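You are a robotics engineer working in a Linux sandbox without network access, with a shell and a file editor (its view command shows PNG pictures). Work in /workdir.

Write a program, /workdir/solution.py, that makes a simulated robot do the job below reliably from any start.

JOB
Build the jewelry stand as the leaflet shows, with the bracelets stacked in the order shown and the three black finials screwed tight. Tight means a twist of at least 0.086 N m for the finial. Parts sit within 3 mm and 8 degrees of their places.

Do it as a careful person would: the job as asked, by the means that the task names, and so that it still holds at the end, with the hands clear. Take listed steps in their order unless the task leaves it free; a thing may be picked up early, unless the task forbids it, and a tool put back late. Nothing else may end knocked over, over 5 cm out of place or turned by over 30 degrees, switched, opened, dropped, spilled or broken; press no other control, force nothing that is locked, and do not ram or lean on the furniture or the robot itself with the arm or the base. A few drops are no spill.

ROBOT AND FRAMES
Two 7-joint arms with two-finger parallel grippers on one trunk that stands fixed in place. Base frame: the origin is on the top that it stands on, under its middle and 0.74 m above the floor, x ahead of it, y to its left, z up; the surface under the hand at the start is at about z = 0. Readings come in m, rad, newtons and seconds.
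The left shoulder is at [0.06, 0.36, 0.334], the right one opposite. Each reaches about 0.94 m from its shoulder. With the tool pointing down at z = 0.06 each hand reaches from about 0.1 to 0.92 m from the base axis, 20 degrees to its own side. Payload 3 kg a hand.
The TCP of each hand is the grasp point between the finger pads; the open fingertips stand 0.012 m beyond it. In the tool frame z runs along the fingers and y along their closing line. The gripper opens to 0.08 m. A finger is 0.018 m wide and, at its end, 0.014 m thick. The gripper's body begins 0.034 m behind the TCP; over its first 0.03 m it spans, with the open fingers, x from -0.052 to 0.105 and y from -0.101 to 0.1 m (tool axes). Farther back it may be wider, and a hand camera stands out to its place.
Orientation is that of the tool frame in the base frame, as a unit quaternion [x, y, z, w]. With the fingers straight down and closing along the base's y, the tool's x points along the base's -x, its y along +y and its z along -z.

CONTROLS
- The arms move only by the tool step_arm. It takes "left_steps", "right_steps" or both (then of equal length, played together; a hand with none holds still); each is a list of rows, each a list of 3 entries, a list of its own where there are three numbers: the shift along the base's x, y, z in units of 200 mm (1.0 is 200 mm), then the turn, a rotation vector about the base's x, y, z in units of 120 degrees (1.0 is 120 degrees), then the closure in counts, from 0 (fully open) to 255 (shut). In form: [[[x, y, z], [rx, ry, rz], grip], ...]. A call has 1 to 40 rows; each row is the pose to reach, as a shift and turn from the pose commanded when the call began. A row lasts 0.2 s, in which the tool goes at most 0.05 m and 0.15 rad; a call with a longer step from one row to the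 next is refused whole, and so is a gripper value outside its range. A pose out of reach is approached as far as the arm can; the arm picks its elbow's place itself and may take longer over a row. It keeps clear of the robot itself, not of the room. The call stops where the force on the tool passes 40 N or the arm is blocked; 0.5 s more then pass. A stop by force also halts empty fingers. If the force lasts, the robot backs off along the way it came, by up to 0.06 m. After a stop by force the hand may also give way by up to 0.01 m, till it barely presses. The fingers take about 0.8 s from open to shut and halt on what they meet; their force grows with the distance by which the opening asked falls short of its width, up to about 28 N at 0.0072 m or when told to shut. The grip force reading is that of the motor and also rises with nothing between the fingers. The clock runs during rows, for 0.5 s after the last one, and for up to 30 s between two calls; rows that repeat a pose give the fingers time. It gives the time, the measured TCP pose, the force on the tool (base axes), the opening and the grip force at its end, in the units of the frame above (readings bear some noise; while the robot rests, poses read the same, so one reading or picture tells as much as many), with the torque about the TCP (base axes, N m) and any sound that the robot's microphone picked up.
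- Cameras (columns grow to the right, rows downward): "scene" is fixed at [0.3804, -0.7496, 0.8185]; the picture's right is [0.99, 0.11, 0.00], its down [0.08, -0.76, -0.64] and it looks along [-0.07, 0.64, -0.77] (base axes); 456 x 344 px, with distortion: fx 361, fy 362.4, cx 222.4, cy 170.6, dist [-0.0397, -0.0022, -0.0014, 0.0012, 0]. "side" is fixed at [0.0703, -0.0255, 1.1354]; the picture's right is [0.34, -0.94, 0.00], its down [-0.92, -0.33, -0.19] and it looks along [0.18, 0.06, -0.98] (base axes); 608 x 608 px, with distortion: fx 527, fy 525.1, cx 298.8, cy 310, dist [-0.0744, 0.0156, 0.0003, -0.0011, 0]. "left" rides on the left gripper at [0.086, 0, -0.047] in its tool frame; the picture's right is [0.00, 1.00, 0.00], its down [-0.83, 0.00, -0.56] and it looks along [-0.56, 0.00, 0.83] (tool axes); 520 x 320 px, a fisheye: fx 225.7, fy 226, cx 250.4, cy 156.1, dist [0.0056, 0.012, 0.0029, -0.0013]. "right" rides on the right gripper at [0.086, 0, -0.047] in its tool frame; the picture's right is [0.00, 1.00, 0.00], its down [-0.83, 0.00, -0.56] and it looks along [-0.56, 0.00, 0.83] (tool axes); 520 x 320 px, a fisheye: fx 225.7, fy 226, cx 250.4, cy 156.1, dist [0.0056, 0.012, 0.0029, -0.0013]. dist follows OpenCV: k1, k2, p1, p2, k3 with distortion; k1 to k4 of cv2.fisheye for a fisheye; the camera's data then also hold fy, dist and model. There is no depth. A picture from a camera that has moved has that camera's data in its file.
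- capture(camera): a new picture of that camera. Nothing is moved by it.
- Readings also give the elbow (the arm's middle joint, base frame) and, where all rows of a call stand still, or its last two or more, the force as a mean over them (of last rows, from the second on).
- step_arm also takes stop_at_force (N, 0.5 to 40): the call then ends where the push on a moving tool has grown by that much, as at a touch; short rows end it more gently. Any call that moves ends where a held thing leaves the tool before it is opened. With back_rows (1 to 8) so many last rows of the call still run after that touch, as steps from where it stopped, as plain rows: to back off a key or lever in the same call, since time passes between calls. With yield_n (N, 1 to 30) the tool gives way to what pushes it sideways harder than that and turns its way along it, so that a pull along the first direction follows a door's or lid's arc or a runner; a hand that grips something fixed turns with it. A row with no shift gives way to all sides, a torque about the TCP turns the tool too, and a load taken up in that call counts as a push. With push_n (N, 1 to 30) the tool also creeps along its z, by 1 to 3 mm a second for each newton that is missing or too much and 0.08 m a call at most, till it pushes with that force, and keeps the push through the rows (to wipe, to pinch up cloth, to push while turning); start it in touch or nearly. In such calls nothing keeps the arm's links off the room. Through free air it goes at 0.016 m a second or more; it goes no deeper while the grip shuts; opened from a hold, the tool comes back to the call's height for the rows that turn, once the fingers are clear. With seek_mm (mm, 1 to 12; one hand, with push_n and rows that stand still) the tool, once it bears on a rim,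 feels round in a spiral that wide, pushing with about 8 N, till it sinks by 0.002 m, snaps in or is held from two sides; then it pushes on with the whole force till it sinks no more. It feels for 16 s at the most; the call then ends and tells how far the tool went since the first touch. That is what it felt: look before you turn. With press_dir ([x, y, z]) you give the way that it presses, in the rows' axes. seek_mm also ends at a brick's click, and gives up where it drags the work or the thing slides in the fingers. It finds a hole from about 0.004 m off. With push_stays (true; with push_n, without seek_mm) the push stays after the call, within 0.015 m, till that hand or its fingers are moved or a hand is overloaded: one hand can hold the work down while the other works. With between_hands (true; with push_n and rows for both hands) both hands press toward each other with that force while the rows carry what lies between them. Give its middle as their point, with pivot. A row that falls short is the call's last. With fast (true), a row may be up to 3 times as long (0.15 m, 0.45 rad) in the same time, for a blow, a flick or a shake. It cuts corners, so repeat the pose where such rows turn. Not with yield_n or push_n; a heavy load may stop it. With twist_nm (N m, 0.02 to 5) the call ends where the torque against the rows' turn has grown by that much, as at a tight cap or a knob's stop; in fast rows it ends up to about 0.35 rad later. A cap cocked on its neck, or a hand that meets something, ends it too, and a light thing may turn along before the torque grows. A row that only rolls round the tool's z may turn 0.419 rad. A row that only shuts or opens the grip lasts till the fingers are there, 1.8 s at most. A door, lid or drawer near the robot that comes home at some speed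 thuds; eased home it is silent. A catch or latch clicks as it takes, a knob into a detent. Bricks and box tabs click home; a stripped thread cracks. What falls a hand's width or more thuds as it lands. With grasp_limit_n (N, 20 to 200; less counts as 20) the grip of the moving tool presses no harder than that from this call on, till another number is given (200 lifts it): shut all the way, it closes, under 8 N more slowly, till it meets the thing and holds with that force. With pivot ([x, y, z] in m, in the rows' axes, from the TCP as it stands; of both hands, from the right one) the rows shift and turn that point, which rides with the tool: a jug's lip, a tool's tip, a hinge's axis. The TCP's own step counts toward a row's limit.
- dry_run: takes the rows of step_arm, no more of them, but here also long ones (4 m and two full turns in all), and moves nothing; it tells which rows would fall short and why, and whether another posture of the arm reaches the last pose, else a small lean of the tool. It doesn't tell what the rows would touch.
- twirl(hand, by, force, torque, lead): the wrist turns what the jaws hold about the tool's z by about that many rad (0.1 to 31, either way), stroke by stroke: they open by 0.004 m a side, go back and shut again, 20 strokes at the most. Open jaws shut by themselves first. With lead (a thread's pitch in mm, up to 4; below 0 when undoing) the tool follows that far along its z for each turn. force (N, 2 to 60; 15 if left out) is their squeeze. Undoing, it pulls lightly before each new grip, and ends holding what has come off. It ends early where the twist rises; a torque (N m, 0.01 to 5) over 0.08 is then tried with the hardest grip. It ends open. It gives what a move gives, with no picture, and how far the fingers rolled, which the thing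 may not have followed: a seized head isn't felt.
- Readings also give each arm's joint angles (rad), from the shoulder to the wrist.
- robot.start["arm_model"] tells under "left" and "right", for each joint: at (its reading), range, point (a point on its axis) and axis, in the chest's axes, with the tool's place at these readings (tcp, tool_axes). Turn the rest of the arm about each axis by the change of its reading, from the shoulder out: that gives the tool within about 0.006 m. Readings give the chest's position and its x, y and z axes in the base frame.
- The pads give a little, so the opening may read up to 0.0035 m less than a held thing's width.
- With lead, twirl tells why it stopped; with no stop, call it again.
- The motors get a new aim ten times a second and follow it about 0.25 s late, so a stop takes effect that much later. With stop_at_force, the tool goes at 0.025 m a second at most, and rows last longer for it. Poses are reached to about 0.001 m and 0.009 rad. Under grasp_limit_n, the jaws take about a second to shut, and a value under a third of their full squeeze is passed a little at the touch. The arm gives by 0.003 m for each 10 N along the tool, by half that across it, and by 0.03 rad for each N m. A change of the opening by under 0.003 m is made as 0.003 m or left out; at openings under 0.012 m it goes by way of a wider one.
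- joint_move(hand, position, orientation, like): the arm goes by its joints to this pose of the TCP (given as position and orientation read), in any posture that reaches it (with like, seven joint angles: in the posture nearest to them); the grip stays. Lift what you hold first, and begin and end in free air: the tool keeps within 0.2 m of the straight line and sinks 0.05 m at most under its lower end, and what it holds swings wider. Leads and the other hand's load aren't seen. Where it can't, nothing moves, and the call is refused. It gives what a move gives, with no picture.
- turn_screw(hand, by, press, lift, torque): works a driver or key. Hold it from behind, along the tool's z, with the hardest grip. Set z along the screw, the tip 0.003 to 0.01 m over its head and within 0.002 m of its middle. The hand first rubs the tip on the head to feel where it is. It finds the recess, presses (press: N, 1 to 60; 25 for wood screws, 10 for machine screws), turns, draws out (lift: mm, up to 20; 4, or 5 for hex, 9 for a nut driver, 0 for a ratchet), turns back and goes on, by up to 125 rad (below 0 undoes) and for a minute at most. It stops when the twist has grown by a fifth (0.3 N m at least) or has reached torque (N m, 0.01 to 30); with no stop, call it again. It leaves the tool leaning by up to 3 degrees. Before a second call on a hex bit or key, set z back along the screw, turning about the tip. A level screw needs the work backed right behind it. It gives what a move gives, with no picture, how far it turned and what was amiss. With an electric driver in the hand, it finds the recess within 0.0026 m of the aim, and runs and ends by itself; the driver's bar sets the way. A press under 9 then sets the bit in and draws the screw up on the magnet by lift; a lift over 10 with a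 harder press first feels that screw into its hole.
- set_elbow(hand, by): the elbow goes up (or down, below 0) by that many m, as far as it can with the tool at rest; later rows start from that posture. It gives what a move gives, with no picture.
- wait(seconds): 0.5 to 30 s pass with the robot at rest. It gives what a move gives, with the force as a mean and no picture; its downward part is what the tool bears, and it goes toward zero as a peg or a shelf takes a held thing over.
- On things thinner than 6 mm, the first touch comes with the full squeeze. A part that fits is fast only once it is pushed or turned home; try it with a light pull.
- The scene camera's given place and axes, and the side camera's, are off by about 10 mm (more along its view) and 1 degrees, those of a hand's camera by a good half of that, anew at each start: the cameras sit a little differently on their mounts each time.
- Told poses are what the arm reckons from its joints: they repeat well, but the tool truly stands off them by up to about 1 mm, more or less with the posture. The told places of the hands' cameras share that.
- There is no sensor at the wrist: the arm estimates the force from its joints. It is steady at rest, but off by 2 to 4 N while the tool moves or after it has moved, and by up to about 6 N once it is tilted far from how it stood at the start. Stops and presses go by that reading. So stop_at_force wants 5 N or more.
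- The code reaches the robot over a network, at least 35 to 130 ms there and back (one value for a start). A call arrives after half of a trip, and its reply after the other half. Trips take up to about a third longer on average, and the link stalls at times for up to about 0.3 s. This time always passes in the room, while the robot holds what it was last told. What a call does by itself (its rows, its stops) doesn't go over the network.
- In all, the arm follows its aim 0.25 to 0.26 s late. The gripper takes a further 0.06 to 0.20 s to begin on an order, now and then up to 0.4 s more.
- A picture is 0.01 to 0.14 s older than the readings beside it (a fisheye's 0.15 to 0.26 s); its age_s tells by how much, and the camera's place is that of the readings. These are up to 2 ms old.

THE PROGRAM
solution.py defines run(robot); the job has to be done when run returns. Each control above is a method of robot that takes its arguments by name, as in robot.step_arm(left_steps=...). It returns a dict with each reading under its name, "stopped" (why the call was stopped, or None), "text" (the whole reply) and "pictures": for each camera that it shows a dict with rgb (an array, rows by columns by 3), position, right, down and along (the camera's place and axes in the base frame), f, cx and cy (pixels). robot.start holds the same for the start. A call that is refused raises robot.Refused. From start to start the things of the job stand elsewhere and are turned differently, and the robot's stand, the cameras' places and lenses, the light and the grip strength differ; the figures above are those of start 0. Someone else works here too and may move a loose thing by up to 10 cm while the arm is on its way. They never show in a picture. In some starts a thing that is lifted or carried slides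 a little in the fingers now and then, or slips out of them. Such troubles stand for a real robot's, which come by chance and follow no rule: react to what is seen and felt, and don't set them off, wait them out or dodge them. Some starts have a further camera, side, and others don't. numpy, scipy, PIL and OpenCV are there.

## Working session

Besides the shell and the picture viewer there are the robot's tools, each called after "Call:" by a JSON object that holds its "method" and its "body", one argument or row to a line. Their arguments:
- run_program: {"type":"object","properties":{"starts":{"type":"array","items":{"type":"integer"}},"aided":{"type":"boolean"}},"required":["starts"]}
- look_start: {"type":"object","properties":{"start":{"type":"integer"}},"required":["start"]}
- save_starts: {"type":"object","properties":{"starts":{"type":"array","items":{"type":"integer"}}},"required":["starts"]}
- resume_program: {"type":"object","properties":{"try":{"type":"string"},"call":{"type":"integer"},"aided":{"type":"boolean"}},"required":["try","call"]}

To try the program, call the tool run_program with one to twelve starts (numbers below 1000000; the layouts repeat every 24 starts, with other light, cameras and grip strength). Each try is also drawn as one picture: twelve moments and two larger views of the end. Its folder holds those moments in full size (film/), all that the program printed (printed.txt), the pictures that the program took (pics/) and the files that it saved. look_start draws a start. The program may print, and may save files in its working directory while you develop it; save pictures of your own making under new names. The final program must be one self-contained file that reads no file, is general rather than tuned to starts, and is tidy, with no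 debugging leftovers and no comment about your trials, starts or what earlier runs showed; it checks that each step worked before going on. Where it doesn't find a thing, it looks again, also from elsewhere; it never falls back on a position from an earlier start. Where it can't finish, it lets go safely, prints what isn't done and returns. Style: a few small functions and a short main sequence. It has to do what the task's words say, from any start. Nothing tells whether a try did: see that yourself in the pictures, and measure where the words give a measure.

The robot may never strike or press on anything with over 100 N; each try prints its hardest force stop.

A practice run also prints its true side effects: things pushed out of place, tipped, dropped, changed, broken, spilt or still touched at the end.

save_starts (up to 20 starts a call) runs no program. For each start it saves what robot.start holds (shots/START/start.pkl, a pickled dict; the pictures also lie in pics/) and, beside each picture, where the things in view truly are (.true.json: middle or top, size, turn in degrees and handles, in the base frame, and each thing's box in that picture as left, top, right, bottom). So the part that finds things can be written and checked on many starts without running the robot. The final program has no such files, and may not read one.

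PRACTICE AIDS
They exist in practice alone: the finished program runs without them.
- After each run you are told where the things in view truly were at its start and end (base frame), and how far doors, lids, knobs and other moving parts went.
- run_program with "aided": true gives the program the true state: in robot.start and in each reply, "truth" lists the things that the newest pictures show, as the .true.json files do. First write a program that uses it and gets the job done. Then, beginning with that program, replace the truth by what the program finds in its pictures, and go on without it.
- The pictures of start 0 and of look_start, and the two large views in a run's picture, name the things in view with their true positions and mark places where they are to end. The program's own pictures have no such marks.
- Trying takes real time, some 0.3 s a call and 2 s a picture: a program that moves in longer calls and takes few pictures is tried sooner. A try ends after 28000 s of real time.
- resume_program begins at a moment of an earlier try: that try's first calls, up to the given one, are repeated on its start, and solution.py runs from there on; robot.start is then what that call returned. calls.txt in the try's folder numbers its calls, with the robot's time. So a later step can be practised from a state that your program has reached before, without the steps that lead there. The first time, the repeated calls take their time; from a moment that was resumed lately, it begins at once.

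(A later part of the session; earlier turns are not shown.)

```bash
cd /workdir && wc -l src/*.py && cat src/70_handling.py
```

```text
    95 src/00_head.py
   150 src/10_shapes.py
    49 src/15_kinds.py
   197 src/20_vision.py
    75 src/30_kin.py
    98 src/40_arm.py
   199 src/50_room.py
   363 src/60_bench.py
   371 src/70_handling.py
    36 src/80_fit.py
   418 src/82_work.py
    32 src/90_main.py
  2083 total
# ------------------------------------------------------------------ taking and putting down

DETOUR = 6.0  # the cost of putting a part down once more on its way
DEEPER = 3 * MM  # how much lower the hand grips a finial to screw it down
STROKES = 1.5, 1.0, 0.6  # the turns by which it may do so
SHOVE = 8 * MM  # the steps in which a push is thought through
EASING = 38 * MM  # how far back the leaflet may be slid
TIPPING = 0.05  # the opening with which a bar is tipped over
PITCHES = np.array([0, 12, -12, 22, -22, -29, 33, 44]) * DEG
SKEWS = np.array([0, 20, -20, 40, -40, 55, -55]) * DEG


@dataclass
class Grasp:
    cost: float
    tool: np.ndarray
    hover: np.ndarray
    hold: np.ndarray
    opening: float
    exact: bool


@dataclass
class Shove:
    """A push with a fingertip: where it starts, its way, and the pose in which it leaves the part."""
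    tool: np.ndarray
    opening: float
    push: np.ndarray
    pose: np.ndarray


def handles(part):
    """(cost, spot, yaw, skew) for the places to pinch a part; the pinch turns it by the skew."""
    kind, pose = part.kind, part.pose
    along = pose[:3, 0 if kind.turns == 2 or lean(pose) < 12 * DEG else 2]
    yaw = np.arctan2(along[1], along[0])
    height = kind.grip * MM if lean(pose) < 12 * DEG or kind.turns == 4 else kind.shape.middle[2]
    if kind.turns == 2:
        for off, skew, k in product((0, 0.026, -0.026, 0.05, -0.05), SKEWS, range(2)):
            spot = carried(pose, np.array([off, 0, 0.005])) + (kind.grip * MM - 0.005) * Z * (lean(pose) < 1)
            yield 40 * abs(off) + 4 * abs(skew), spot, yaw + k * np.pi + skew, skew
    elif part.toppled:
        for share, skew, k in product((1, 0.7, 0.45, 0.2), SKEWS, range(2)):
            yield 6 * (1 - share) + 16 * abs(skew), carried(pose, share * height * Z), yaw + k * np.pi + skew, skew
    else:
        for angle in np.arange(kind.turns) * 2 * np.pi / kind.turns:
            across = abs(np.sin(lean(pose)) * np.sin(angle))
            if across < 0.45 or kind.small:
                yield 6 * across, carried(pose, height * Z), yaw + angle, 0


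def pinched(tool, skin):
    """Where on their way the two pads meet a part."""
    x, y, _ = carried(inv(tool), skin).T
    y = y[abs(x) <= max(0.012, abs(x).min())]
    return np.array([y.min(), y.max()])


def grasp_at(bench, part, handle, pitch, variation):
    """The way to take a part by a handle, if the fingers get a hold there."""
    (cost, spot, yaw, skew), kind = handle, part.kind
    aside, up, turned, tipped, slant, roll = variation * [0.006 * (1 + (kind.turns == 2)), 0.012, 0.17, 0.1, 0.6, 0.35]
    skew, pitch = skew + turned * (kind.turns != ROUND), pitch + tipped
    roll = (roll - roll.clip(-0.1, 0.1)) * kind.small
    tool = shift(spot + abs(up) * (kind.turns != 2) * Z) @ downward(yaw + turned, pitch)
    tool = tool @ shift(aside * X) @ turn(roll * X)
    sides = pinched(tool, part.skin)
    tool, opening = tool @ shift(sides.mean() * Y), min(WIDE, np.ptp(sides) + 0.01)
    squeezed = shift(place(tool)) @ turn(skew * Z + roll * tool[:3, 0]) @ shift(-place(tool)) @ part.pose
    if kind.turns == 4:  # the pads turn a post till they lie on its faces
        askew = np.arctan2(*tool[:3, 1] @ squeezed[:3, 1::-1])
        squeezed = squeezed @ turn(((askew + np.pi / 4) % (np.pi / 2) - np.pi / 4) * Z)
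    squeezed = shift(-pinched(tool, carried(squeezed, kind.shape.skin)).mean() * tool[:3, 1]) @ squeezed
    across = np.linspace(-1, 1, 19) * (opening / 2 + 0.016)
    tips = carried(tool, np.array(list(product((-0.01, 0, 0.01), across, [0.012]))))
    raised = max(0, (bench.ground(tips) - tips[:, 2]).max() + 1.6 * MM)
    tool = shift(raised * Z) @ tool
    held, palm = carried(inv(tool) @ squeezed, kind.shape.skin), hand_boxes(WIDE)[:len(HAND_BOXES), :, None]
    bite = 0.012 - held[abs(held[:, 0]) < 0.008, 2].min(initial=1)
    if kind.turns == ROUND and lean(part.pose) > 1:  # the fingertips must get down to a round part's axis
        bite = min(bite, 0.015 - carried(inv(tool), spot)[2])
    if bite < 4 * MM or ((held > palm[:, 0]) & (held < palm[:, 1])).all(-1).any():
        return None
    back = unit((-tool[:3, 2] if abs(pitch) > 20 * DEG else Z) + slant * tool[:3, 0])
    back = Z if kind.turns == 4 and not part.toppled else back
    flat = kind.turns == 4 or lean(part.pose) < (0.5 if kind.small else 12) * DEG
    exact = flat and not (roll or abs(skew) > 0.2 or kind.turns == 2 and (cost or aside))
    cost += 4 * abs(pitch) + 150 * raised + 3 * ramp(bite, 8 * MM, 5 * MM) + norm(variation) + DETOUR * (not exact)
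    cost += bench.whim * CHANCE.random()
    return Grasp(cost, tool, shift(0.055 * back) @ tool, inv(tool) @ squeezed, opening, exact)


def lifting_gap(room, part, grasp):
    """The room that a part has to spare while it is pinched and lifted."""
    wedged = min(3 * MM, room.body_gap(part) - 1.5 * MM)
    return min(room.body_gap(Body(part.shape, (grasp.tool + share * (grasp.hover - grasp.tool)) @ grasp.hold))
               - (wedged if share < 1 else 5 * MM) for share in np.linspace(0, 1, 5))


def grasps(room, part, cramped):
    """The regular grasps on a part or, where it is cramped, variations bred to leave the hand more room."""
    def rated(way, variation):
        grasp = grasp_at(room.bench, part, *way, variation)
        if not (grasp and cramped):
            return -1, way, variation, grasp
        gap = min(room.hand_gap(grasp.tool + share * (grasp.hover - grasp.tool), grasp.opening, True) - share * 3.5 * MM
                  for share in (0, 0.5, 1))
        gap = min(gap, 2 * MM + 3 * lifting_gap(room, part, grasp))
        return gap - (gap > -0.015 and room.posture_for(grasp.hover, grasp.tool)[1] is None), way, variation, grasp

    pitches = np.r_[PITCHES, [1, -0.8, -1] if part.toppled and part.middle[2] > 0.04 else []]
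    pool = [rated(way, np.zeros(6)) for way in product(handles(part), pitches)]
    for count in (40, 20, 10, 10, 10) * cramped:
        pool = sorted(pool, key=lambda entry: -entry[0])[:count]
        pool += [rated(way, CHANCE.normal(variation, 0.1 + count / 80).clip(-1, 1))
                 for _, way, variation, _ in pool * (160 // count)]
    return [(grasp.cost, grasp) for *_, grasp in pool if grasp]


def approach(room, tool, hover, opening):
    """(cost, posture) for hovering so that the hand can go straight in to a pose."""
    gap = room.hand_gap(tool, opening, True)
    for share in (0.2, 0.55):
        gap = min(gap, room.hand_gap(tool + share * (hover - tool), opening, True)) if gap > 1.5 * MM else 0
    if gap < 1.5 * MM or room.hand_gap(hover, opening) < 5 * MM:
        return RULED_OUT
    strain, posture = room.posture_for(hover, tool)
    return strain + 1.5 * ramp(gap, 12 * MM, 0), posture


def widest_stroke(room, posture, tool):
    """How far the hand can turn to and fro about a finial that it has put on."""
    linkage, tool = room.arm.linkage, shift(-DEEPER * Z) @ tool
    posture = linkage.followed(posture, tool, 2)[-1]
    for stroke in STROKES:
        passed = np.concatenate([linkage.followed(posture, nudged(tool, spin(side * (stroke / 2 + 0.1))), 4)
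                                 for side in (1, -1)])
        if (linkage.slack(passed).min() > 0.03 and room.link_gaps(passed).min() > 5 * MM
                and all(room.hand_gap(swept, 0.033) > 2 * MM for swept in linkage.frames(passed)[2])):
            return stroke
    return 0


def plan_put(room, kind, hold, poses, rise, screwing=False):
    """(cost, (pose, posture)) for bringing a held part down to the best of these poses."""
    def price(pose):
        tool = pose @ inv(hold)
        cost, posture = approach(room, tool, shift(rise * Z) @ tool, min(WIDE, (kind.width + 10) * MM))
        if screwing and posture is not None:
            stroke = widest_stroke(room, posture, tool)
            cost += 3 * (1.5 - stroke) if stroke else np.inf
        return cost, (pose, posture)

    def averted(tool):
        return 1 + unit(place(tool) - room.arm.linkage.shoulder)[:2] @ tool[:2, 0]

    options = [(0.5 * averted(pose @ inv(hold)) + room.bench.whim * CHANCE.random(), pose) for pose in poses]
    return cheapest(options, price)


def ways_round(kind, pose):
    return [pose @ turn(2 * np.pi * k / kind.turns * Z) for k in range(kind.turns)]


def plan_seat(room, kind, hold, seat):
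    """Like plan_put. A part that seems gripped a little too deep is allowed for by the sense of touch."""
    hold = hold @ shift(-np.clip(kind.grip * MM - inv(hold)[2, 3], 0, 4 * MM) * Z)
    poses = ways_round(kind, seat.pose @ turn(-heading(inv(hold)) * (kind.turns == ROUND) * Z))
    if kind.thread:
        poses = [pose for pose in poses if abs((pose @ inv(hold))[:3, 1] @ seat.pose[:3, 0]) < 0.55]
    return plan_put(room, kind, hold, poses, (kind.entry - seat.short + 25) * MM, kind.thread > 0)


def resting(kind, hold):
    """The turn in which to put a held part down: as nearly upright as the hand can, or lying if it would topple."""
    def allowed(pitch):
        hand, part = (carried(downward(0, pitch), points)[:, 2].min()
                      for points in (hand_corners(WIDE), carried(hold, kind.shape.skin)))
        return PITCHES.min() <= pitch <= PITCHES.max() or hand > part + 3 * MM

    poses = [downward(0, pitch) @ hold for pitch in filter(allowed, np.arange(-38, 56) * DEG)]
    best = min(poses, key=lambda pose: abs(pose[2, 0]) if kind.turns == 2 else lean(pose))
    if kind.topple and lean(best) > 0.8 * kind.steady:
        return min(poses, key=lambda pose: abs(lean(pose) - kind.topple * DEG))
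    return best


def plan_take(room, part, seat, cramped):
    """(cost, (grasp, posture over it, whether the part can go straight to its seat)) for the best grasp."""
    fitting = {}

    def price(grasp):
        cost, posture = approach(room, grasp.tool, grasp.hover, grasp.opening)
        if posture is None or lifting_gap(room, part, grasp) < 0:
            return RULED_OUT
        pitch = tuple(grasp.hold[[0, 2], 2].round(1))
        if grasp.exact and pitch not in fitting:
            fitting[pitch] = plan_seat(room, part.kind, grasp.hold, seat)[0]
        if grasp.exact and fitting[pitch] < DETOUR:
            return cost + fitting[pitch], (grasp, posture, True)
        topple = 10 * lean(resting(part.kind, grasp.hold)) * (part.kind.turns != 2)
        return cost + DETOUR * (grasp.exact + part.moves) + topple, (grasp, posture, False)

    return cheapest(grasps(room, part, cramped), price)


def plan_tip(room, bar):
    """(shove, posture over its start) for tipping a rolled bar by a quarter turn. Off the mat it would only slide."""
    way = unit(np.cross(bar.pose[:3, 0], Z))
    way *= -1 if way @ bar.pose[:3, 2] > 0 else 1
    fallen, hub = Body(BAR, shift(0.016 * way) @ bar.pose), carried(bar.pose, BAR.solids[0].skin)
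    ground = room.bench.ground(np.r_[bar.skin, fallen.skin])
    if abs(ground - MAT_TOP * MM).max() > MM or room.body_gap(fallen) < 5 * MM:
        return None
    start = np.r_[hub.mean(0)[:2], ground[0] + 0.016] + (TIPPING / 2 - 3 * MM + ((hub - hub.mean(0)) @ way).min()) * way
    push, pose = 0.018 * way + 0.015 * Z, shift(0.018 * way) @ room.bench.upright(bar)

    def price(tool):
        cost, posture = approach(room, tool, shift(0.055 * Z) @ tool, TIPPING)
        clear = room.hand_gap(shift(push) @ tool, TIPPING) > 3 * MM
        return (cost, (Shove(tool, TIPPING, push, pose), posture)) if clear else RULED_OUT

    return cheapest([(4 * abs(pitch), shift(start) @ downward(heading(bar.pose) + yaw, pitch))
                     for yaw, pitch in product((0, np.pi), PITCHES[:3])], price)[1]


def pushed(shape, pose, spot, push, swing=1):
    """The pose in which a thing is left by a short push on a spot."""
    lever = (spot - carried(pose, shape.middle)) * [1, 1, 0]
    swung = swing * np.cross(lever, push) / (lever @ lever + shape.radius ** 2 / 3)
    return shift(spot + push) @ turn(swung) @ shift(-spot) @ pose


def shoved(room, part, spot, way):
    """The poses through which a part goes while a spot on it is pushed along, till it meets something head on."""
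    def touches(pose):
        skin = carried(pose, part.shape.skin[::3])
        height, gap = skin[:, 2] - bench.ground(skin), room.tree.query(skin, distance_upper_bound=FAR)[0]
        behind = bench.leaflets[0].hides(bench.mat.middle + Z, skin)
        return np.mean((height < -3 * MM) | (gap < np.minimum(height, 2 * MM)) | behind)

    bench, pose = room.bench, part.pose
    most = 1.2 * touches(pose) + 0.015
    while pose is not None and norm(turn_between(part.pose, pose)) < 1:
        yield pose
        tries = (pushed(part.shape, pose, spot, SHOVE * (way + np.cross(way, aside * Z)), swing)
                 for swing, aside in ((1, 0), (0, 0), (0, 0.08), (0, -0.08)))
        pose, spot = next((tried for tried in tries if touches(tried) < most), None), spot + SHOVE * way


def chance_shove(room, part):
    """A push on a part that is drawn by chance, often along the mat, and goes as far as there is room."""
    spot, opening = CHANCE.choice(part.skin), CHANCE.choice((0.014, WIDE))
    way = CHANCE.choice([unit((part.middle - spot) * [1, 1, 0]), CHANCE.choice((-1, 1)) * room.bench.mat.pose[:3, 1]])
    way = turn(CHANCE.normal() ** 3 / 4 * Z)[:3, :3] @ way
    lane = part.skin[abs(np.cross(part.skin - spot, way)[:, 2]) < 4 * MM]
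    spot = lane[(lane @ way).argmin()]
    tool = downward(CHANCE.uniform(0, 2 * np.pi), CHANCE.uniform(PITCHES.min(), PITCHES.max()))
    tip = carried(tool, np.array(list(product((-0.009, 0.009), (opening / 2, opening / 2 + 0.014), (0.012, 0)))))
    start = spot - tip.mean(0) - (((tip - tip.mean(0)) @ way).max() + SHOVE) * way
    start[2] = max(room.bench.ground(start + tip).max(), lane[:, 2].max() - 0.018) + 2 * MM - tip[:, 2].min()
    tool, shove = shift(start) @ tool, None
    if (start + tip)[:, 2].min() < lane[:, 2].max() - 3 * MM and room.hand_gap(tool, opening, True) > 2 * MM:
        for push, pose in zip(np.outer(range(1, 25), SHOVE * way), shoved(room, part, spot, way)):
            if room.hand_gap(shift(push) @ tool, opening, True) < 2 * MM:
                break
            shove = Shove(tool, opening, push, pose) if norm(push) > 3.5 * SHOVE else None
    return shove


def price_shove(room, shove):
    """(cost, (shove, posture)) for hovering so that the hand can go straight in to the start of a push."""
    tool = shove.tool
    for back in (Z, -tool[:3, 2], *(unit(Z + side * tool[:3, 0]) for side in (0.4, -0.4, 0.8, -0.8))):
        posture = approach(room, tool, shift(0.055 * back) @ tool, shove.opening)[1]
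        if posture is not None and room.posture_for(tool, shift(shove.push) @ tool)[1] is not None:
            return 0, (shove, posture)
    return RULED_OUT


def plan_shove(room, part):
    """Like price_shove, for the push that leaves most room to grip a part."""
    def cramp(pose):
        moved = Part(part.kind, pose)
        ways = product([handle for handle in handles(moved) if not handle[3]], PITCHES[[0, 3, 4]])
        tried = [grasp_at(room.bench, moved, *way, np.zeros(6)) for way in ways]
        gaps = [around.hand_gap(grasp.tool, grasp.opening, True) if grasp else -FAR for grasp in tried]
        return 3 - (min(max(gaps), 0.01) + np.mean(gaps)) / FAR + 0.05 * room.bench.whim * CHANCE.random()

    around, leaflet = Room(room.bench, room.arm, part, parked=True), room.bench.leaflets[0]
    shoves = list(islice(filter(None, (chance_shove(around, part) for _ in range(12000))), 100))
    print("  shoves", len(shoves), "cramp now %.2f" % cramp(part.pose))  # DEV
    options = [(cramp(shove.pose) - 3 * min(0.35, norm(carried(shove.pose, part.shape.middle) - leaflet.middle)), shove)
               for shove in shoves]
    return cheapest(options, lambda shove: price_shove(room, shove), 0)


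def plan_easing(room, part):
    """Like price_shove, for sliding the leaflet back a little from a part that lies in front of it."""
    def price(shove):
        clear = around.hand_gap(shift(push) @ shove.tool, shove.opening) > 3 * MM
        return price_shove(room, shove) if clear else RULED_OUT

    bench, leaflet, options = room.bench, room.bench.leaflets[0], []
    around, (ahead, along, _) = Room(bench, room.arm, leaflet, parked=True), carried(inv(leaflet.pose), part.middle)
    push = (EASING - norm(leaflet.middle - bench.leaflet_spot)) * leaflet.pose[:3, 0]
    if push[0] < 0.015 or not -0.12 < ahead < 0.08 or abs(along) > 0.26:
        return RULED_OUT
    for y, up, pitch in product(np.arange(-0.15, 0.16, 0.015), (0.1, 0.2, 0.35, 0.5), (-0.4, -0.6)):
        spot = carried(leaflet.pose, np.array([0.145 * up - 4 * MM, y, 0.005 + 0.26 * up]))
        tool = shift(spot) @ downward(heading(leaflet.pose), pitch) @ shift(0.009, 0, -0.012)
        shove = Shove(tool, 0.014, push, pushed(LEAFLET, leaflet.pose, spot, push - 4 * MM * unit(push)))
        options.append((10 * abs(y - 0.2 * along) + up, shove))
    return cheapest(options, price)


def stretch(arm, point):
    reach = norm((point - arm.linkage.shoulder)[:2])
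    return 3 * reach + 25 * max(0, reach - 0.62)


def choose(bench, parts, seat, cramped=False):
    """The arm and the part that suit a seat best, and whether they get the part seated, or else on its foot."""
    def price(pair):
        arm, part = pair
        cost, plan = plan_take(Room(bench, arm, part, parked=True), part, seat, cramped)
        rights = plan and part.toppled and not Part(part.kind, resting(part.kind, plan[0].hold)).toppled
        return cost, plan and (arm, part, plan[2] or rights)

    return cheapest([(2 * stretch(arm, part.middle) + stretch(arm, place(seat.pose)), (arm, part))
                     for arm, part in product(bench.arms, parts)], price)[1]


def free_spots(room, kind, hold):
    """(cost, poses) for the level, free spots near the arm where a held part could be put down."""
    bench, rest = room.bench, resting(kind, hold)
    rest[:3, 3] = 0
    rest = rest @ shift(-kind.shape.middle)
    hand = carried(rest @ inv(hold), hand_corners(WIDE))
    rest = shift(-min(carried(rest, kind.shape.skin)[:, 2].min(), hand[:, 2].min() - 1.2 * MM) * Z) @ rest
    for x, y in product(np.arange(-0.1, 0.11, 0.025), np.arange(-0.55, 0.56, 0.025)):
        spot = carried(bench.mat.pose, np.array([x, y, 0]))
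        spot[2] = bench.ground(spot)
        reach, gap = norm((spot - room.arm.linkage.shoulder)[:2]), room.tree.query(spot)[0]
        if 0.3 < reach < 0.78 and gap > kind.width * MM / 2 + 0.018 and spot[2] < 0.01:
            cramp = 3 * ramp(gap - kind.shape.radius, 0.06, -0.03) + 2 * ramp(reach, 0.35, 0.3) + 2 * (spot[2] == 0)
            yield (stretch(room.arm, spot) + cramp + bench.whim * CHANCE.random(),
                   [shift(spot) @ turn(k * np.pi / 6 * Z) @ rest for k in range(12)])


def plan_rest(room, kind, hold, seat):
    """(pose, posture) for putting a held part down where a hand can take it to its seat."""
    def roomy(pose):
        part = Part(kind, pose)
        return (room.bench.level_under(part, 0.008 + 0.014 * (lean(pose) > 0.2)) and room.body_gap(part) > 0.018
                and (not part.rolled or plan_tip(room, part)))

    def price(poses):
        cost, plan = plan_put(room, kind, hold, filter(roomy, poses), 0.04)
        if plan and seat:
            part = Part(kind, plan[0])
            onward = choose(room.bench, [part if part.toppled else Part(kind, room.bench.upright(part))], seat)
            cost += DETOUR * (not (onward and onward[2]))
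        return cost, plan

    plan = cheapest(free_spots(room, kind, hold), price, 1.0)[1]
    if plan is None:
        raise Trouble(f"there is no free spot for the {kind.name}")
    return plan
```

```bash
cd /workdir && cat src/60_bench.py
```

```text
# ------------------------------------------------------------------ finding things

LEVEL = [0.003, 0.003, 0.003]  # doubt in height, roll and pitch of what lies flat


class Bench:
    """The two arms and all that is known to stand round them."""

    def __init__(self, robot):
        self.arms = [Arm(robot, "left"), Arm(robot, "right")]
        self.mat = self.base = self.leaflet_spot = None
        self.leaflets, self.loose, self.fitted = [], [], []
        self.letdowns = []  # spots where a part seemed to lie but could not be had
        self.whim = 0  # chance in the choice of views and grasps, so that a second try differs from the first

    def other(self, arm):
        return self.arms[arm is self.arms[0]]

    def parking(self, arm):
        """The posture in which an arm waits: high over its end of the mat, its shoulder clear of the posts."""
        aside = np.clip(arm.linkage.mirror * self.mat.middle[1] - 0.11, -0.3, 0) / 0.35
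        sockets = carried(self.base.pose, np.array([(*at, 0) for at in SOCKETS.values()]) * MM)
        aside += (0.25 - aside) * ramp(norm((sockets - arm.linkage.shoulder)[:, :2]).min(), 0.28, 0.23)
        return np.array([aside, -0.8, 0, 2.3, 0, 1.5, 0])

    def fixtures(self):
        return [Body(FEET, np.eye(4)), Body(RACKS, self.mat.pose), Body(WALLS, self.mat.pose)] + self.leaflets

    def bodies(self):
        return self.fixtures() + [self.base] + self.loose + self.fitted

    def besides(self, *bodies):
        return [body for body in self.bodies() if body not in bodies]

    def forget(self, *parts):
        self.loose = [part for part in self.loose if part not in parts]
        self.letdowns += [part.middle for part in parts]

    def upright(self, part):
        """The pose in which a part would stand flat where it is."""
        pose = shift(*part.middle[:2], 0) @ turn(heading(part.pose) * Z)
        return shift(self.ground(carried(pose, part.shape.skin)).max() * Z) @ pose

    def on_base(self, part):
        return (abs(carried(inv(self.base.pose), part.skin)) < SLAB.skin.max(0))[:, :2].all(1).any()

    def level_under(self, body, margin):
        return np.ptp(self.ground(body.skin + margin * unit((body.skin - body.middle) * [1, 1, 0]))) == 0

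    def ground(self, points):
        """The height of the table, or of the mat, rack or slab, under each point."""
        height = 0
        for pose, shape in ((self.mat.pose, MAT), (self.mat.pose, RACKS), (self.base.pose, SLAB)):
            spots = carried(inv(pose), points)[..., :2]
            for low, high in (solid.bounds for solid in shape.solids):
                height = np.maximum(height, (high[2] + pose[2, 3]) * ((spots > low[:2]) & (spots < high[:2])).all(-1))
        return height


def persist(bench, step, *arguments):
    """Take a step, and where it gives trouble take it again a little differently."""
    for bench.whim in (0, 0.7, 1.4):
        try:
            return step(bench, *arguments)
        except Trouble as trouble:
            print(f"Trying again: {trouble}.")
    return step(bench, *arguments)


def attempt(bench, step, *arguments):
    """Persist with a step on which no other depends, and say so if it does not work out."""
    try:
        persist(bench, step, *arguments)
    except Trouble as trouble:
        print(f"Not done: {trouble}.")


def make_way(bench, arm):
    other = bench.other(arm)
    if abs(other.joints - bench.parking(other)).max() > 0.15:
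        Room(bench, other).travel(bench.parking(other))


def look_at(bench, arm, point, distance, yaw, pitch, baseline=0.0, body=None):
    """Take a view of a point from about that side, or two views a baseline apart."""
    room, others = Room(bench, arm), bench.besides(body)

    def ends(tool):
        return [tool @ shift(0, side * baseline, 0) for side in (-0.5, 0.5)]

    def price(tool):
        if min(room.hand_gap(end, WIDE) for end in (tool, *ends(tool))) < 0.018:
            return RULED_OUT
        hidden = sum(other.hides(place(end @ arm.mount), body.skin[::9]).mean()
                     for other, end in product(others, ends(tool))) if body else 0
        strain, posture = room.posture_for(*ends(tool))
        return (strain + 5 * hidden, posture) if posture is not None and room.gap(posture) > 0.01 else RULED_OUT

    options = []
    for turned, tipped, farther in product(np.arange(-6, 6) * 0.52, np.arange(-3, 4) * 0.2, (0, 0.05, 0.11, 0.19)):
        tool = downward(yaw + turned, pitch + tipped)
        options.append((abs(turned) + 2 * abs(tipped) + 25 * farther + bench.whim * CHANCE.random(),
                        shift(point - carried(tool @ arm.mount, (distance + farther) * Z)) @ tool))
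    room.travel(cheapest(options, price)[1])
    if arm.closure and not arm.load:
        arm.grip(WIDE)
    views = [arm.look()]
    if baseline:
        arm.slide(arm.tool @ shift(0, baseline, 0), 0.04)
        arm.hover = arm.tool
        views.append(arm.look())
    return views


def find_mat(bench, views):
    score, pose = footprint_matches(floor_map(views, "mat", 0.006, []), MAT, np.eye(4), np.arange(-5, 6) * 0.07, 1)[0]
    if score < 0.25:
        raise Trouble("the mat is not in view")
    bench.mat = Body(MAT, pose)
    refine(bench.mat, views, [30, 30, *LEVEL, 5], (12, 8, 5, 3), ())


def find_base(bench, views):
    floor = floor_map(views, "marble", 0.024, bench.fixtures())
    score, pose = footprint_matches(floor, SLAB, np.eye(4), np.arange(36) * 5 * DEG, 1)[0]
    if score < 0.3:
        raise Trouble("the base is not in view")
    slab = Body(SLAB, shift(0, 0, MAT_TOP * MM) @ pose)
    refine(slab, views, [30, 30, *LEVEL, 5], (10, 6, 4), ())
    return fit_base(views, slab.pose)


def fit_base(views, pose):
    """The base that fits a slab at this pose, whichever way round it stands."""
    ways = [Body(BASE, pose @ turn(angle * Z)) for angle in (0, np.pi)]
    return max(ways, key=lambda base: refine(base, views, [5, 5, 1, 1, 1, 2]))


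def follow_base(bench, views):
    """Find out whether the base has been moved, and with it all that it carries."""
    def fit(base):
        return refine(base, views, [3, 3, *LEVEL, 1], (), (4, 3, 2, 1.5))

    old, found = bench.base.pose, find_base(bench, views).pose
    stayed, moved = Body(BASE, old), Body(BASE, nudged(old, step_between(old, found) * [1, 1, 0, 0, 0, 1]))
    seen = moved if fit(moved) > fit(stayed) + 0.1 else stayed
    print("  base gain", seen is moved, step_between(old, seen.pose) / UNITS)  # DEV
    if norm(seen.skin - bench.base.skin).max() > 3.5 * MM:
        for body in [bench.base, *bench.fitted]:
            body.pose = seen.pose @ inv(old) @ body.pose


def find_leaflet(bench, views):
    def sheet(along):
        return Body(LEAFLET, bench.mat.pose @ shift(0.165, along, 0))

    strip = np.linspace([0.01, 0, 0.02], [0.08, 0, 0.14], 12)
    spots = np.arange(-0.55, 0.55, 0.01)
    white = [coloured(carried(sheet(along).pose, strip), "marble", views) - 0.3 for along in spots]
    leaflet = sheet(spots[np.convolve(white, np.ones(43), "same").argmax()])
    fit = refine(leaflet, views, [20, 30, 2, 0.01, 1, 5], (16, 10, 6, 4), ())
    print("leaflet %.2f" % fit, step_between(bench.mat.pose, leaflet.pose) / ([MM] * 3 + [DEG] * 3))  # DEV
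    if fit < 0.1:
        raise Trouble("the leaflet is not in view")
    return leaflet


def find_standing_posts(bench, views):
    """Tell which post stands in which slot of the holder, by where the brass ends."""
    def fit(post):
        under, over = (coloured(carried(post.pose, 2 * post.shape.middle + np.outer(heights, MM * Z)), "brass", views)
                       for heights in (range(-45, -10, 3), range(8, 30, 3)))
        return under - over

    posts = [[Part(KINDS[f"{size} post"], bench.mat.pose @ shift(np.r_[slot, MAT_TOP] * MM)) for slot in HOLDER_SLOTS]
             for size in POST_LENGTHS]
    fits = np.array([[fit(post) for post in row] for row in posts])
    return [posts[i][j] for i, j in zip(*linear_sum_assignment(-fits)) if fits[i, j] > 0.3]


def hunt(bench, part, views):
    """The pose near its present one in which a tall part, standing, leaning or lying, best covers its colour."""
    def rated(tries):
        tilts = tries[:, 3].clip(0, part.kind.topple * DEG)
        poses = np.tile(np.eye(4), (len(tries), 1, 1))
        poses[:, :3, :3], poses[:, :2, 3] = spins(Z, tries[:, 2]) @ spins(Y, tilts), tries[:, :2]
        skin, inside, outside = (probes * (1 + by * MM / probes.max(0)) @ poses[:, :3, :3].transpose(0, 2, 1)
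                                 + place(poses)[:, None] for by in (0, -2, 7))
        poses[:, 2, 3] = (bench.ground(skin) - skin[..., 2]).max(1)
        inside, outside = (agreement(points + poses[:, 2:3, 3:] * Z, part.shape.colour, views, bench.besides(part))
                           for points in (inside, outside))
        scores = (inside ** 2).mean(1) - 0.7 * (outside ** 2).mean(1) - 0.03 * (tilts == tries[:, 3])
        return tries[np.argsort(-scores)], poses[scores.argmax()]

    probes = CHANCE.choice(part.shape.skin, 60) - part.shape.middle
    spots = CHANCE.normal(CHANCE.choice(part.skin, 20000), 0.02 + 0.3 * part.shape.radius)
    spots = spots[spots[:, 2] > bench.ground(spots)]
    spots = spots[np.argsort(-agreement(spots[None], part.shape.colour, views, bench.besides(part))[0])[:150]]
    tries, pose = rated(np.c_[CHANCE.choice(spots[:, :2], 1200), CHANCE.uniform([0, -0.4], [2 * np.pi, 3], (1200, 2))])
    for count in (40, 20, 10, 5, 3):
        spread = np.multiply([0.008, 0.008, 0.4, 0.3], np.sqrt(count / 40))
        tries, pose = rated(np.r_[tries[:count], CHANCE.normal(CHANCE.choice(tries[:count], 300), spread)])
    return pose @ shift(-part.shape.middle)


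def sightings(bench, views, kind, tilt):
    """(score, part) for the places where a part of this kind may rest on the table at this tilt."""
    others, rest = bench.bodies(), turn(tilt * DEG * Y)
    height = np.interp(np.ptp(carried(rest, kind.shape.skin)[:, 2]), [0, 0.034, 0.08, 0.13], [0.003, 0.02, 0.02, 0.07])
    floor = floor_map(views, kind.shape.colour, height + 0.02 * (bench.ground(FLOOR_POINTS) > 0.02), others)
    floor *= (abs(FLOOR - bench.mat.middle[:2] + [0.04, 0]) < [0.33, 0.6]).all(-1) & (FLOOR[..., 0] > 0.07)
    yaws = np.arange(48 if tilt else 24 if kind.turns == 2 else 1) * 7.5 * DEG
    for score, pose in footprint_matches(floor, kind.shape, rest, yaws, kind.count + 2):
        part = Part(kind, shift(0, 0, bench.ground(carried(pose, kind.shape.middle))) @ pose)
        score *= refine(part, views, [5, 5, 4, 3, 3, 5], (5, 3, 2), (), others)
        doubts = (sum(norm(spot - part.middle) < 0.02 for spot in bench.letdowns)
                  + sum(norm(other.skin - part.middle).min() < 0.014 for other in bench.loose + bench.fitted))
        if score > 0.05:
            yield score * 0.4 ** doubts * refine(part, views, [3] * 6, (), (2, 1.5, 1), others), part


def find_loose(bench, views, kind):
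    """The parts of a kind that stand or lie on the table, the surest first."""
    found, seen = [], [pair for tilt in {0, kind.topple} for pair in sightings(bench, views, kind, tilt)]
    print("  seen", kind.name, *("%.2f %s %.0f;" % (s, (p.middle / MM).round(), lean(p.pose) / DEG) for s, p in seen))  # DEV
    for _, part in sorted(seen, key=lambda pair: -pair[0]):
        if all(norm(part.middle - other.middle) > 0.9 * kind.width * MM for other in found):
            found.append(part)
    return found


def first_look(bench):
    """Find the mat and the base from high up. Till the posts and the leaflet are found, give them ample room."""
    aside = 0.05 * bench.whim * CHANCE.choice((-1, 1))
    for arm in bench.arms:
        arm.slide(shift(-0.02, 0, 0.38 - arm.tool[2, 3]) @ arm.tool, 0.04)
        arm.slide(shift(0.37, arm.tool[1, 3] + aside, 0.36 + 0.04 * bench.whim) @ downward(0, 34 * DEG), 0.04)
    views = [arm.look() for arm in bench.arms]
    find_mat(bench, views)
    bench.base = find_base(bench, views)
    bench.loose = [Part(KINDS["tall post"], bench.mat.pose @ shift(np.r_[slot, 20] * MM)) for slot in HOLDER_SLOTS]
    bench.leaflets = [Body(LEAFLET, bench.mat.pose @ shift(0.15, along, 0)) for along in (-0.2, 0.2)]


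def calibrate(bench, arm):
    """Find how the camera truly sits on the hand, from views of the base from several sides."""
    make_way(bench, arm)
    sides = (0.3, 0, 34), (0.24, -50, 5), (0.22, 45, 20), (0.26, 110, 0), (0.26, 190, 25)
    views = [look_at(bench, arm, bench.base.middle, distance, arm.linkage.mirror * yaw * DEG, pitch * DEG)[0]
             for distance, yaw, pitch in sides]
    slab, mount = Body(SLAB, bench.base.pose), arm.mount
    refine(slab, views, [20, 20, 2, 2, 2, 5], (16, 10, 6, 4), (), mount=True)
    bench.base = fit_base(views, slab.pose)
    fit = refine(bench.base, views, [20, 20, 5, 3, 3, 5], (), (4, 3, 2, 2, 1.5), mount=True)
    print("calibrated", arm.name, fit, place(arm.mount) * 1000, bench.base.middle * 1000, lean(bench.base.pose) / DEG)  # DEV
    if fit < 0.4:
        arm.mount = mount
        bench.base = find_base(bench, views[-1:])
        raise Trouble(f"the {arm.name} camera's views of the base do not agree")
    return views


def look_around(bench):
    """Views of the whole table, and of the holder from its side."""
    views = []
    for arm in bench.arms[::-1]:
        make_way(bench, arm)
        for along in (0.1, 0.4):
            views += look_at(bench, arm, bench.mat.middle - [0.06, arm.linkage.mirror * along, 0], 0.33, 0, 30 * DEG)
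    for yaw in (-0.3, 0.3):
        views += look_at(bench, arm, carried(bench.mat.pose, np.r_[HOLDER_SLOTS[1], 110] * MM), 0.3, yaw, 0)
    return views


def take_stock(bench, views):
    """Forget the loose parts that are gone from their spots, and find all that are missing."""
    def missing(kind):
        return kind.count - sum(part.kind is kind for part in bench.fitted + bench.loose)

    def stays(part):
        if part.fallen:
            part.pose, part.fallen = bench.upright(part), False
            return evidence(part, views, [3, 3, *LEVEL, 3], (3, 2, 1.5), bench.besides(part)) > 0.15
        held = any(arm.load is part for arm in bench.arms)
        return held or coloured(part.skin, part.shape.colour, views, bench.besides(part)) > 0.25

    print("  stock", *("%s %.2f" % (p.kind.name[:4], coloured(p.skin, p.shape.colour, views, bench.besides(p))) for p in bench.loose))  # DEV
    bench.loose = list(filter(stays, bench.loose))
    bench.loose += [post for post in find_standing_posts(bench, views) if missing(post.kind)]
    for kind in filter(missing, KINDS.values()):
        bench.loose += find_loose(bench, views, kind)[:missing(kind)]


def survey(bench, views):
    views = views + look_around(bench)
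    refine(bench.mat, views, [10, 10, *LEVEL, 2], (6, 4, 3), (), bench.bodies())
    leaflet = find_leaflet(bench, views)
    bench.leaflets, bench.leaflet_spot, bench.loose = [leaflet], leaflet.middle, []
    take_stock(bench, views)


def get_bearings(bench):
    persist(bench, first_look)
    views = [view for arm in bench.arms for view in persist(bench, calibrate, arm)]
    refine(bench.mat, views, [10, 10, *LEVEL, 2], (8, 6, 4), (), bench.bodies())
    persist(bench, survey, views)


def rests(part):
    """The poses in which a part may have come to rest about where it seems to be."""
    now = shift(-place(part.pose)) @ part.pose
    if part.kind.turns == 4:
        turns = [now @ turn(k * np.pi / 8 * Z) for k in range(4)] if lean(now) < 0.3 else [now, now @ turn(np.pi * Y)]
    else:
        angles = (30, 90, 170) if part.kind.small else [part.kind.topple or 25]
        axes = (X, -X) if part.shape is BAR else spins(Z, np.arange(8) * np.pi / 4)[..., 0]
        tilts = [0 * X] + [angle * DEG * axis for angle, axis in product(angles, axes)]
        turns = [turn(heading(now) * Z) @ turn(tilt) for tilt in tilts]
    return [shift(part.middle) @ rest @ shift(-part.shape.middle) for rest in turns]


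def settle(bench, part, views):
    """Fit a part closely, trying each way in which it may rest. Gives the share of its edges found."""
    fits, others, guesses = [], bench.besides(part), rests(part)
    if lean(part.pose) < 0.3 and bench.ground(place(part.pose)) > part.pose[2, 3] + 0.01 and part.kind.turns == 4:
        return refine(part, views, [3, 3, 1, 0.5, 0.5, 3], (), (4, 3, 2, 1.5), others)  # a post in the holder
    if part.kind.topple:
        hunted = Part(part.kind, hunt(bench, part, views))
        guesses += rests(hunted) if part.kind.turns == 4 else [hunted.pose]
    for body in (Body(part.shape, guess) for guess in guesses):
        refine(body, views, [10, 10, 6, 2, 2, 6], (12, 7), (), others)
        fit = refine(body, views, [5, 5, 5, 12, 12, 8], (4, 3), (2, 2, 1.5), others)
        afloat = np.percentile(body.skin[:, 2] - bench.ground(body.skin), 2)
        unlikely = 30 * max(0, -afloat - 2 * MM) + 0.1 * ramp(afloat, 3 * MM, 8 * MM) + 0.02 * lean(body.pose)
        fits.append((fit - unlikely, body.pose))
    fit, part.pose = max(fits, key=lambda f: f[0])
    flat = Body(part.shape, bench.upright(part))
    print("  settle v%d fit %.2f lean %.1f off flat %.1f" % (views[0].index, fit, lean(part.pose) / DEG, norm(flat.skin - part.skin).max() / MM), part.middle / MM)  # DEV
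    if norm(flat.skin - part.skin).max() < (8 if bench.level_under(flat, 2 * MM) else 2.5) * MM:
        height = flat.pose[2, 3]
        refine(flat, views, [3, 3, 1, *LEVEL[1:], 3], (), (3, 2, 1.5), others)
        part.pose = shift((height - flat.pose[2, 3]) * Z) @ flat.pose
    return fit


def look_closely(bench, arm, part):
    """Views of a part from one side and, where it is hard to make out or has given trouble, from another."""
    away = part.middle - arm.linkage.shoulder
    yaw, distance = np.arctan2(away[1], away[0]), 0.12 + 0.7 * part.shape.radius + part.shape.middle[2]
    views = look_at(bench, arm, part.middle, distance, yaw, 0, 0.1, part)
    if part.kind.small or bench.whim or part in bench.fitted:
        yaw = heading(arm.tool) + np.pi - 1.3 * np.sign(yaw)
        views += look_at(bench, arm, part.middle, distance, yaw, 0.2, 0.1, part)
    return views


def inspect(bench, arm, part):
    fit = settle(bench, part, look_closely(bench, arm, part))
    if fit < 0.35 or any(norm(other.middle - part.middle) < 0.012 for other in bench.fitted if other.kind is part.kind):
        bench.forget(part)
        raise Trouble(f"the {part.kind.name} is not where it was")
```

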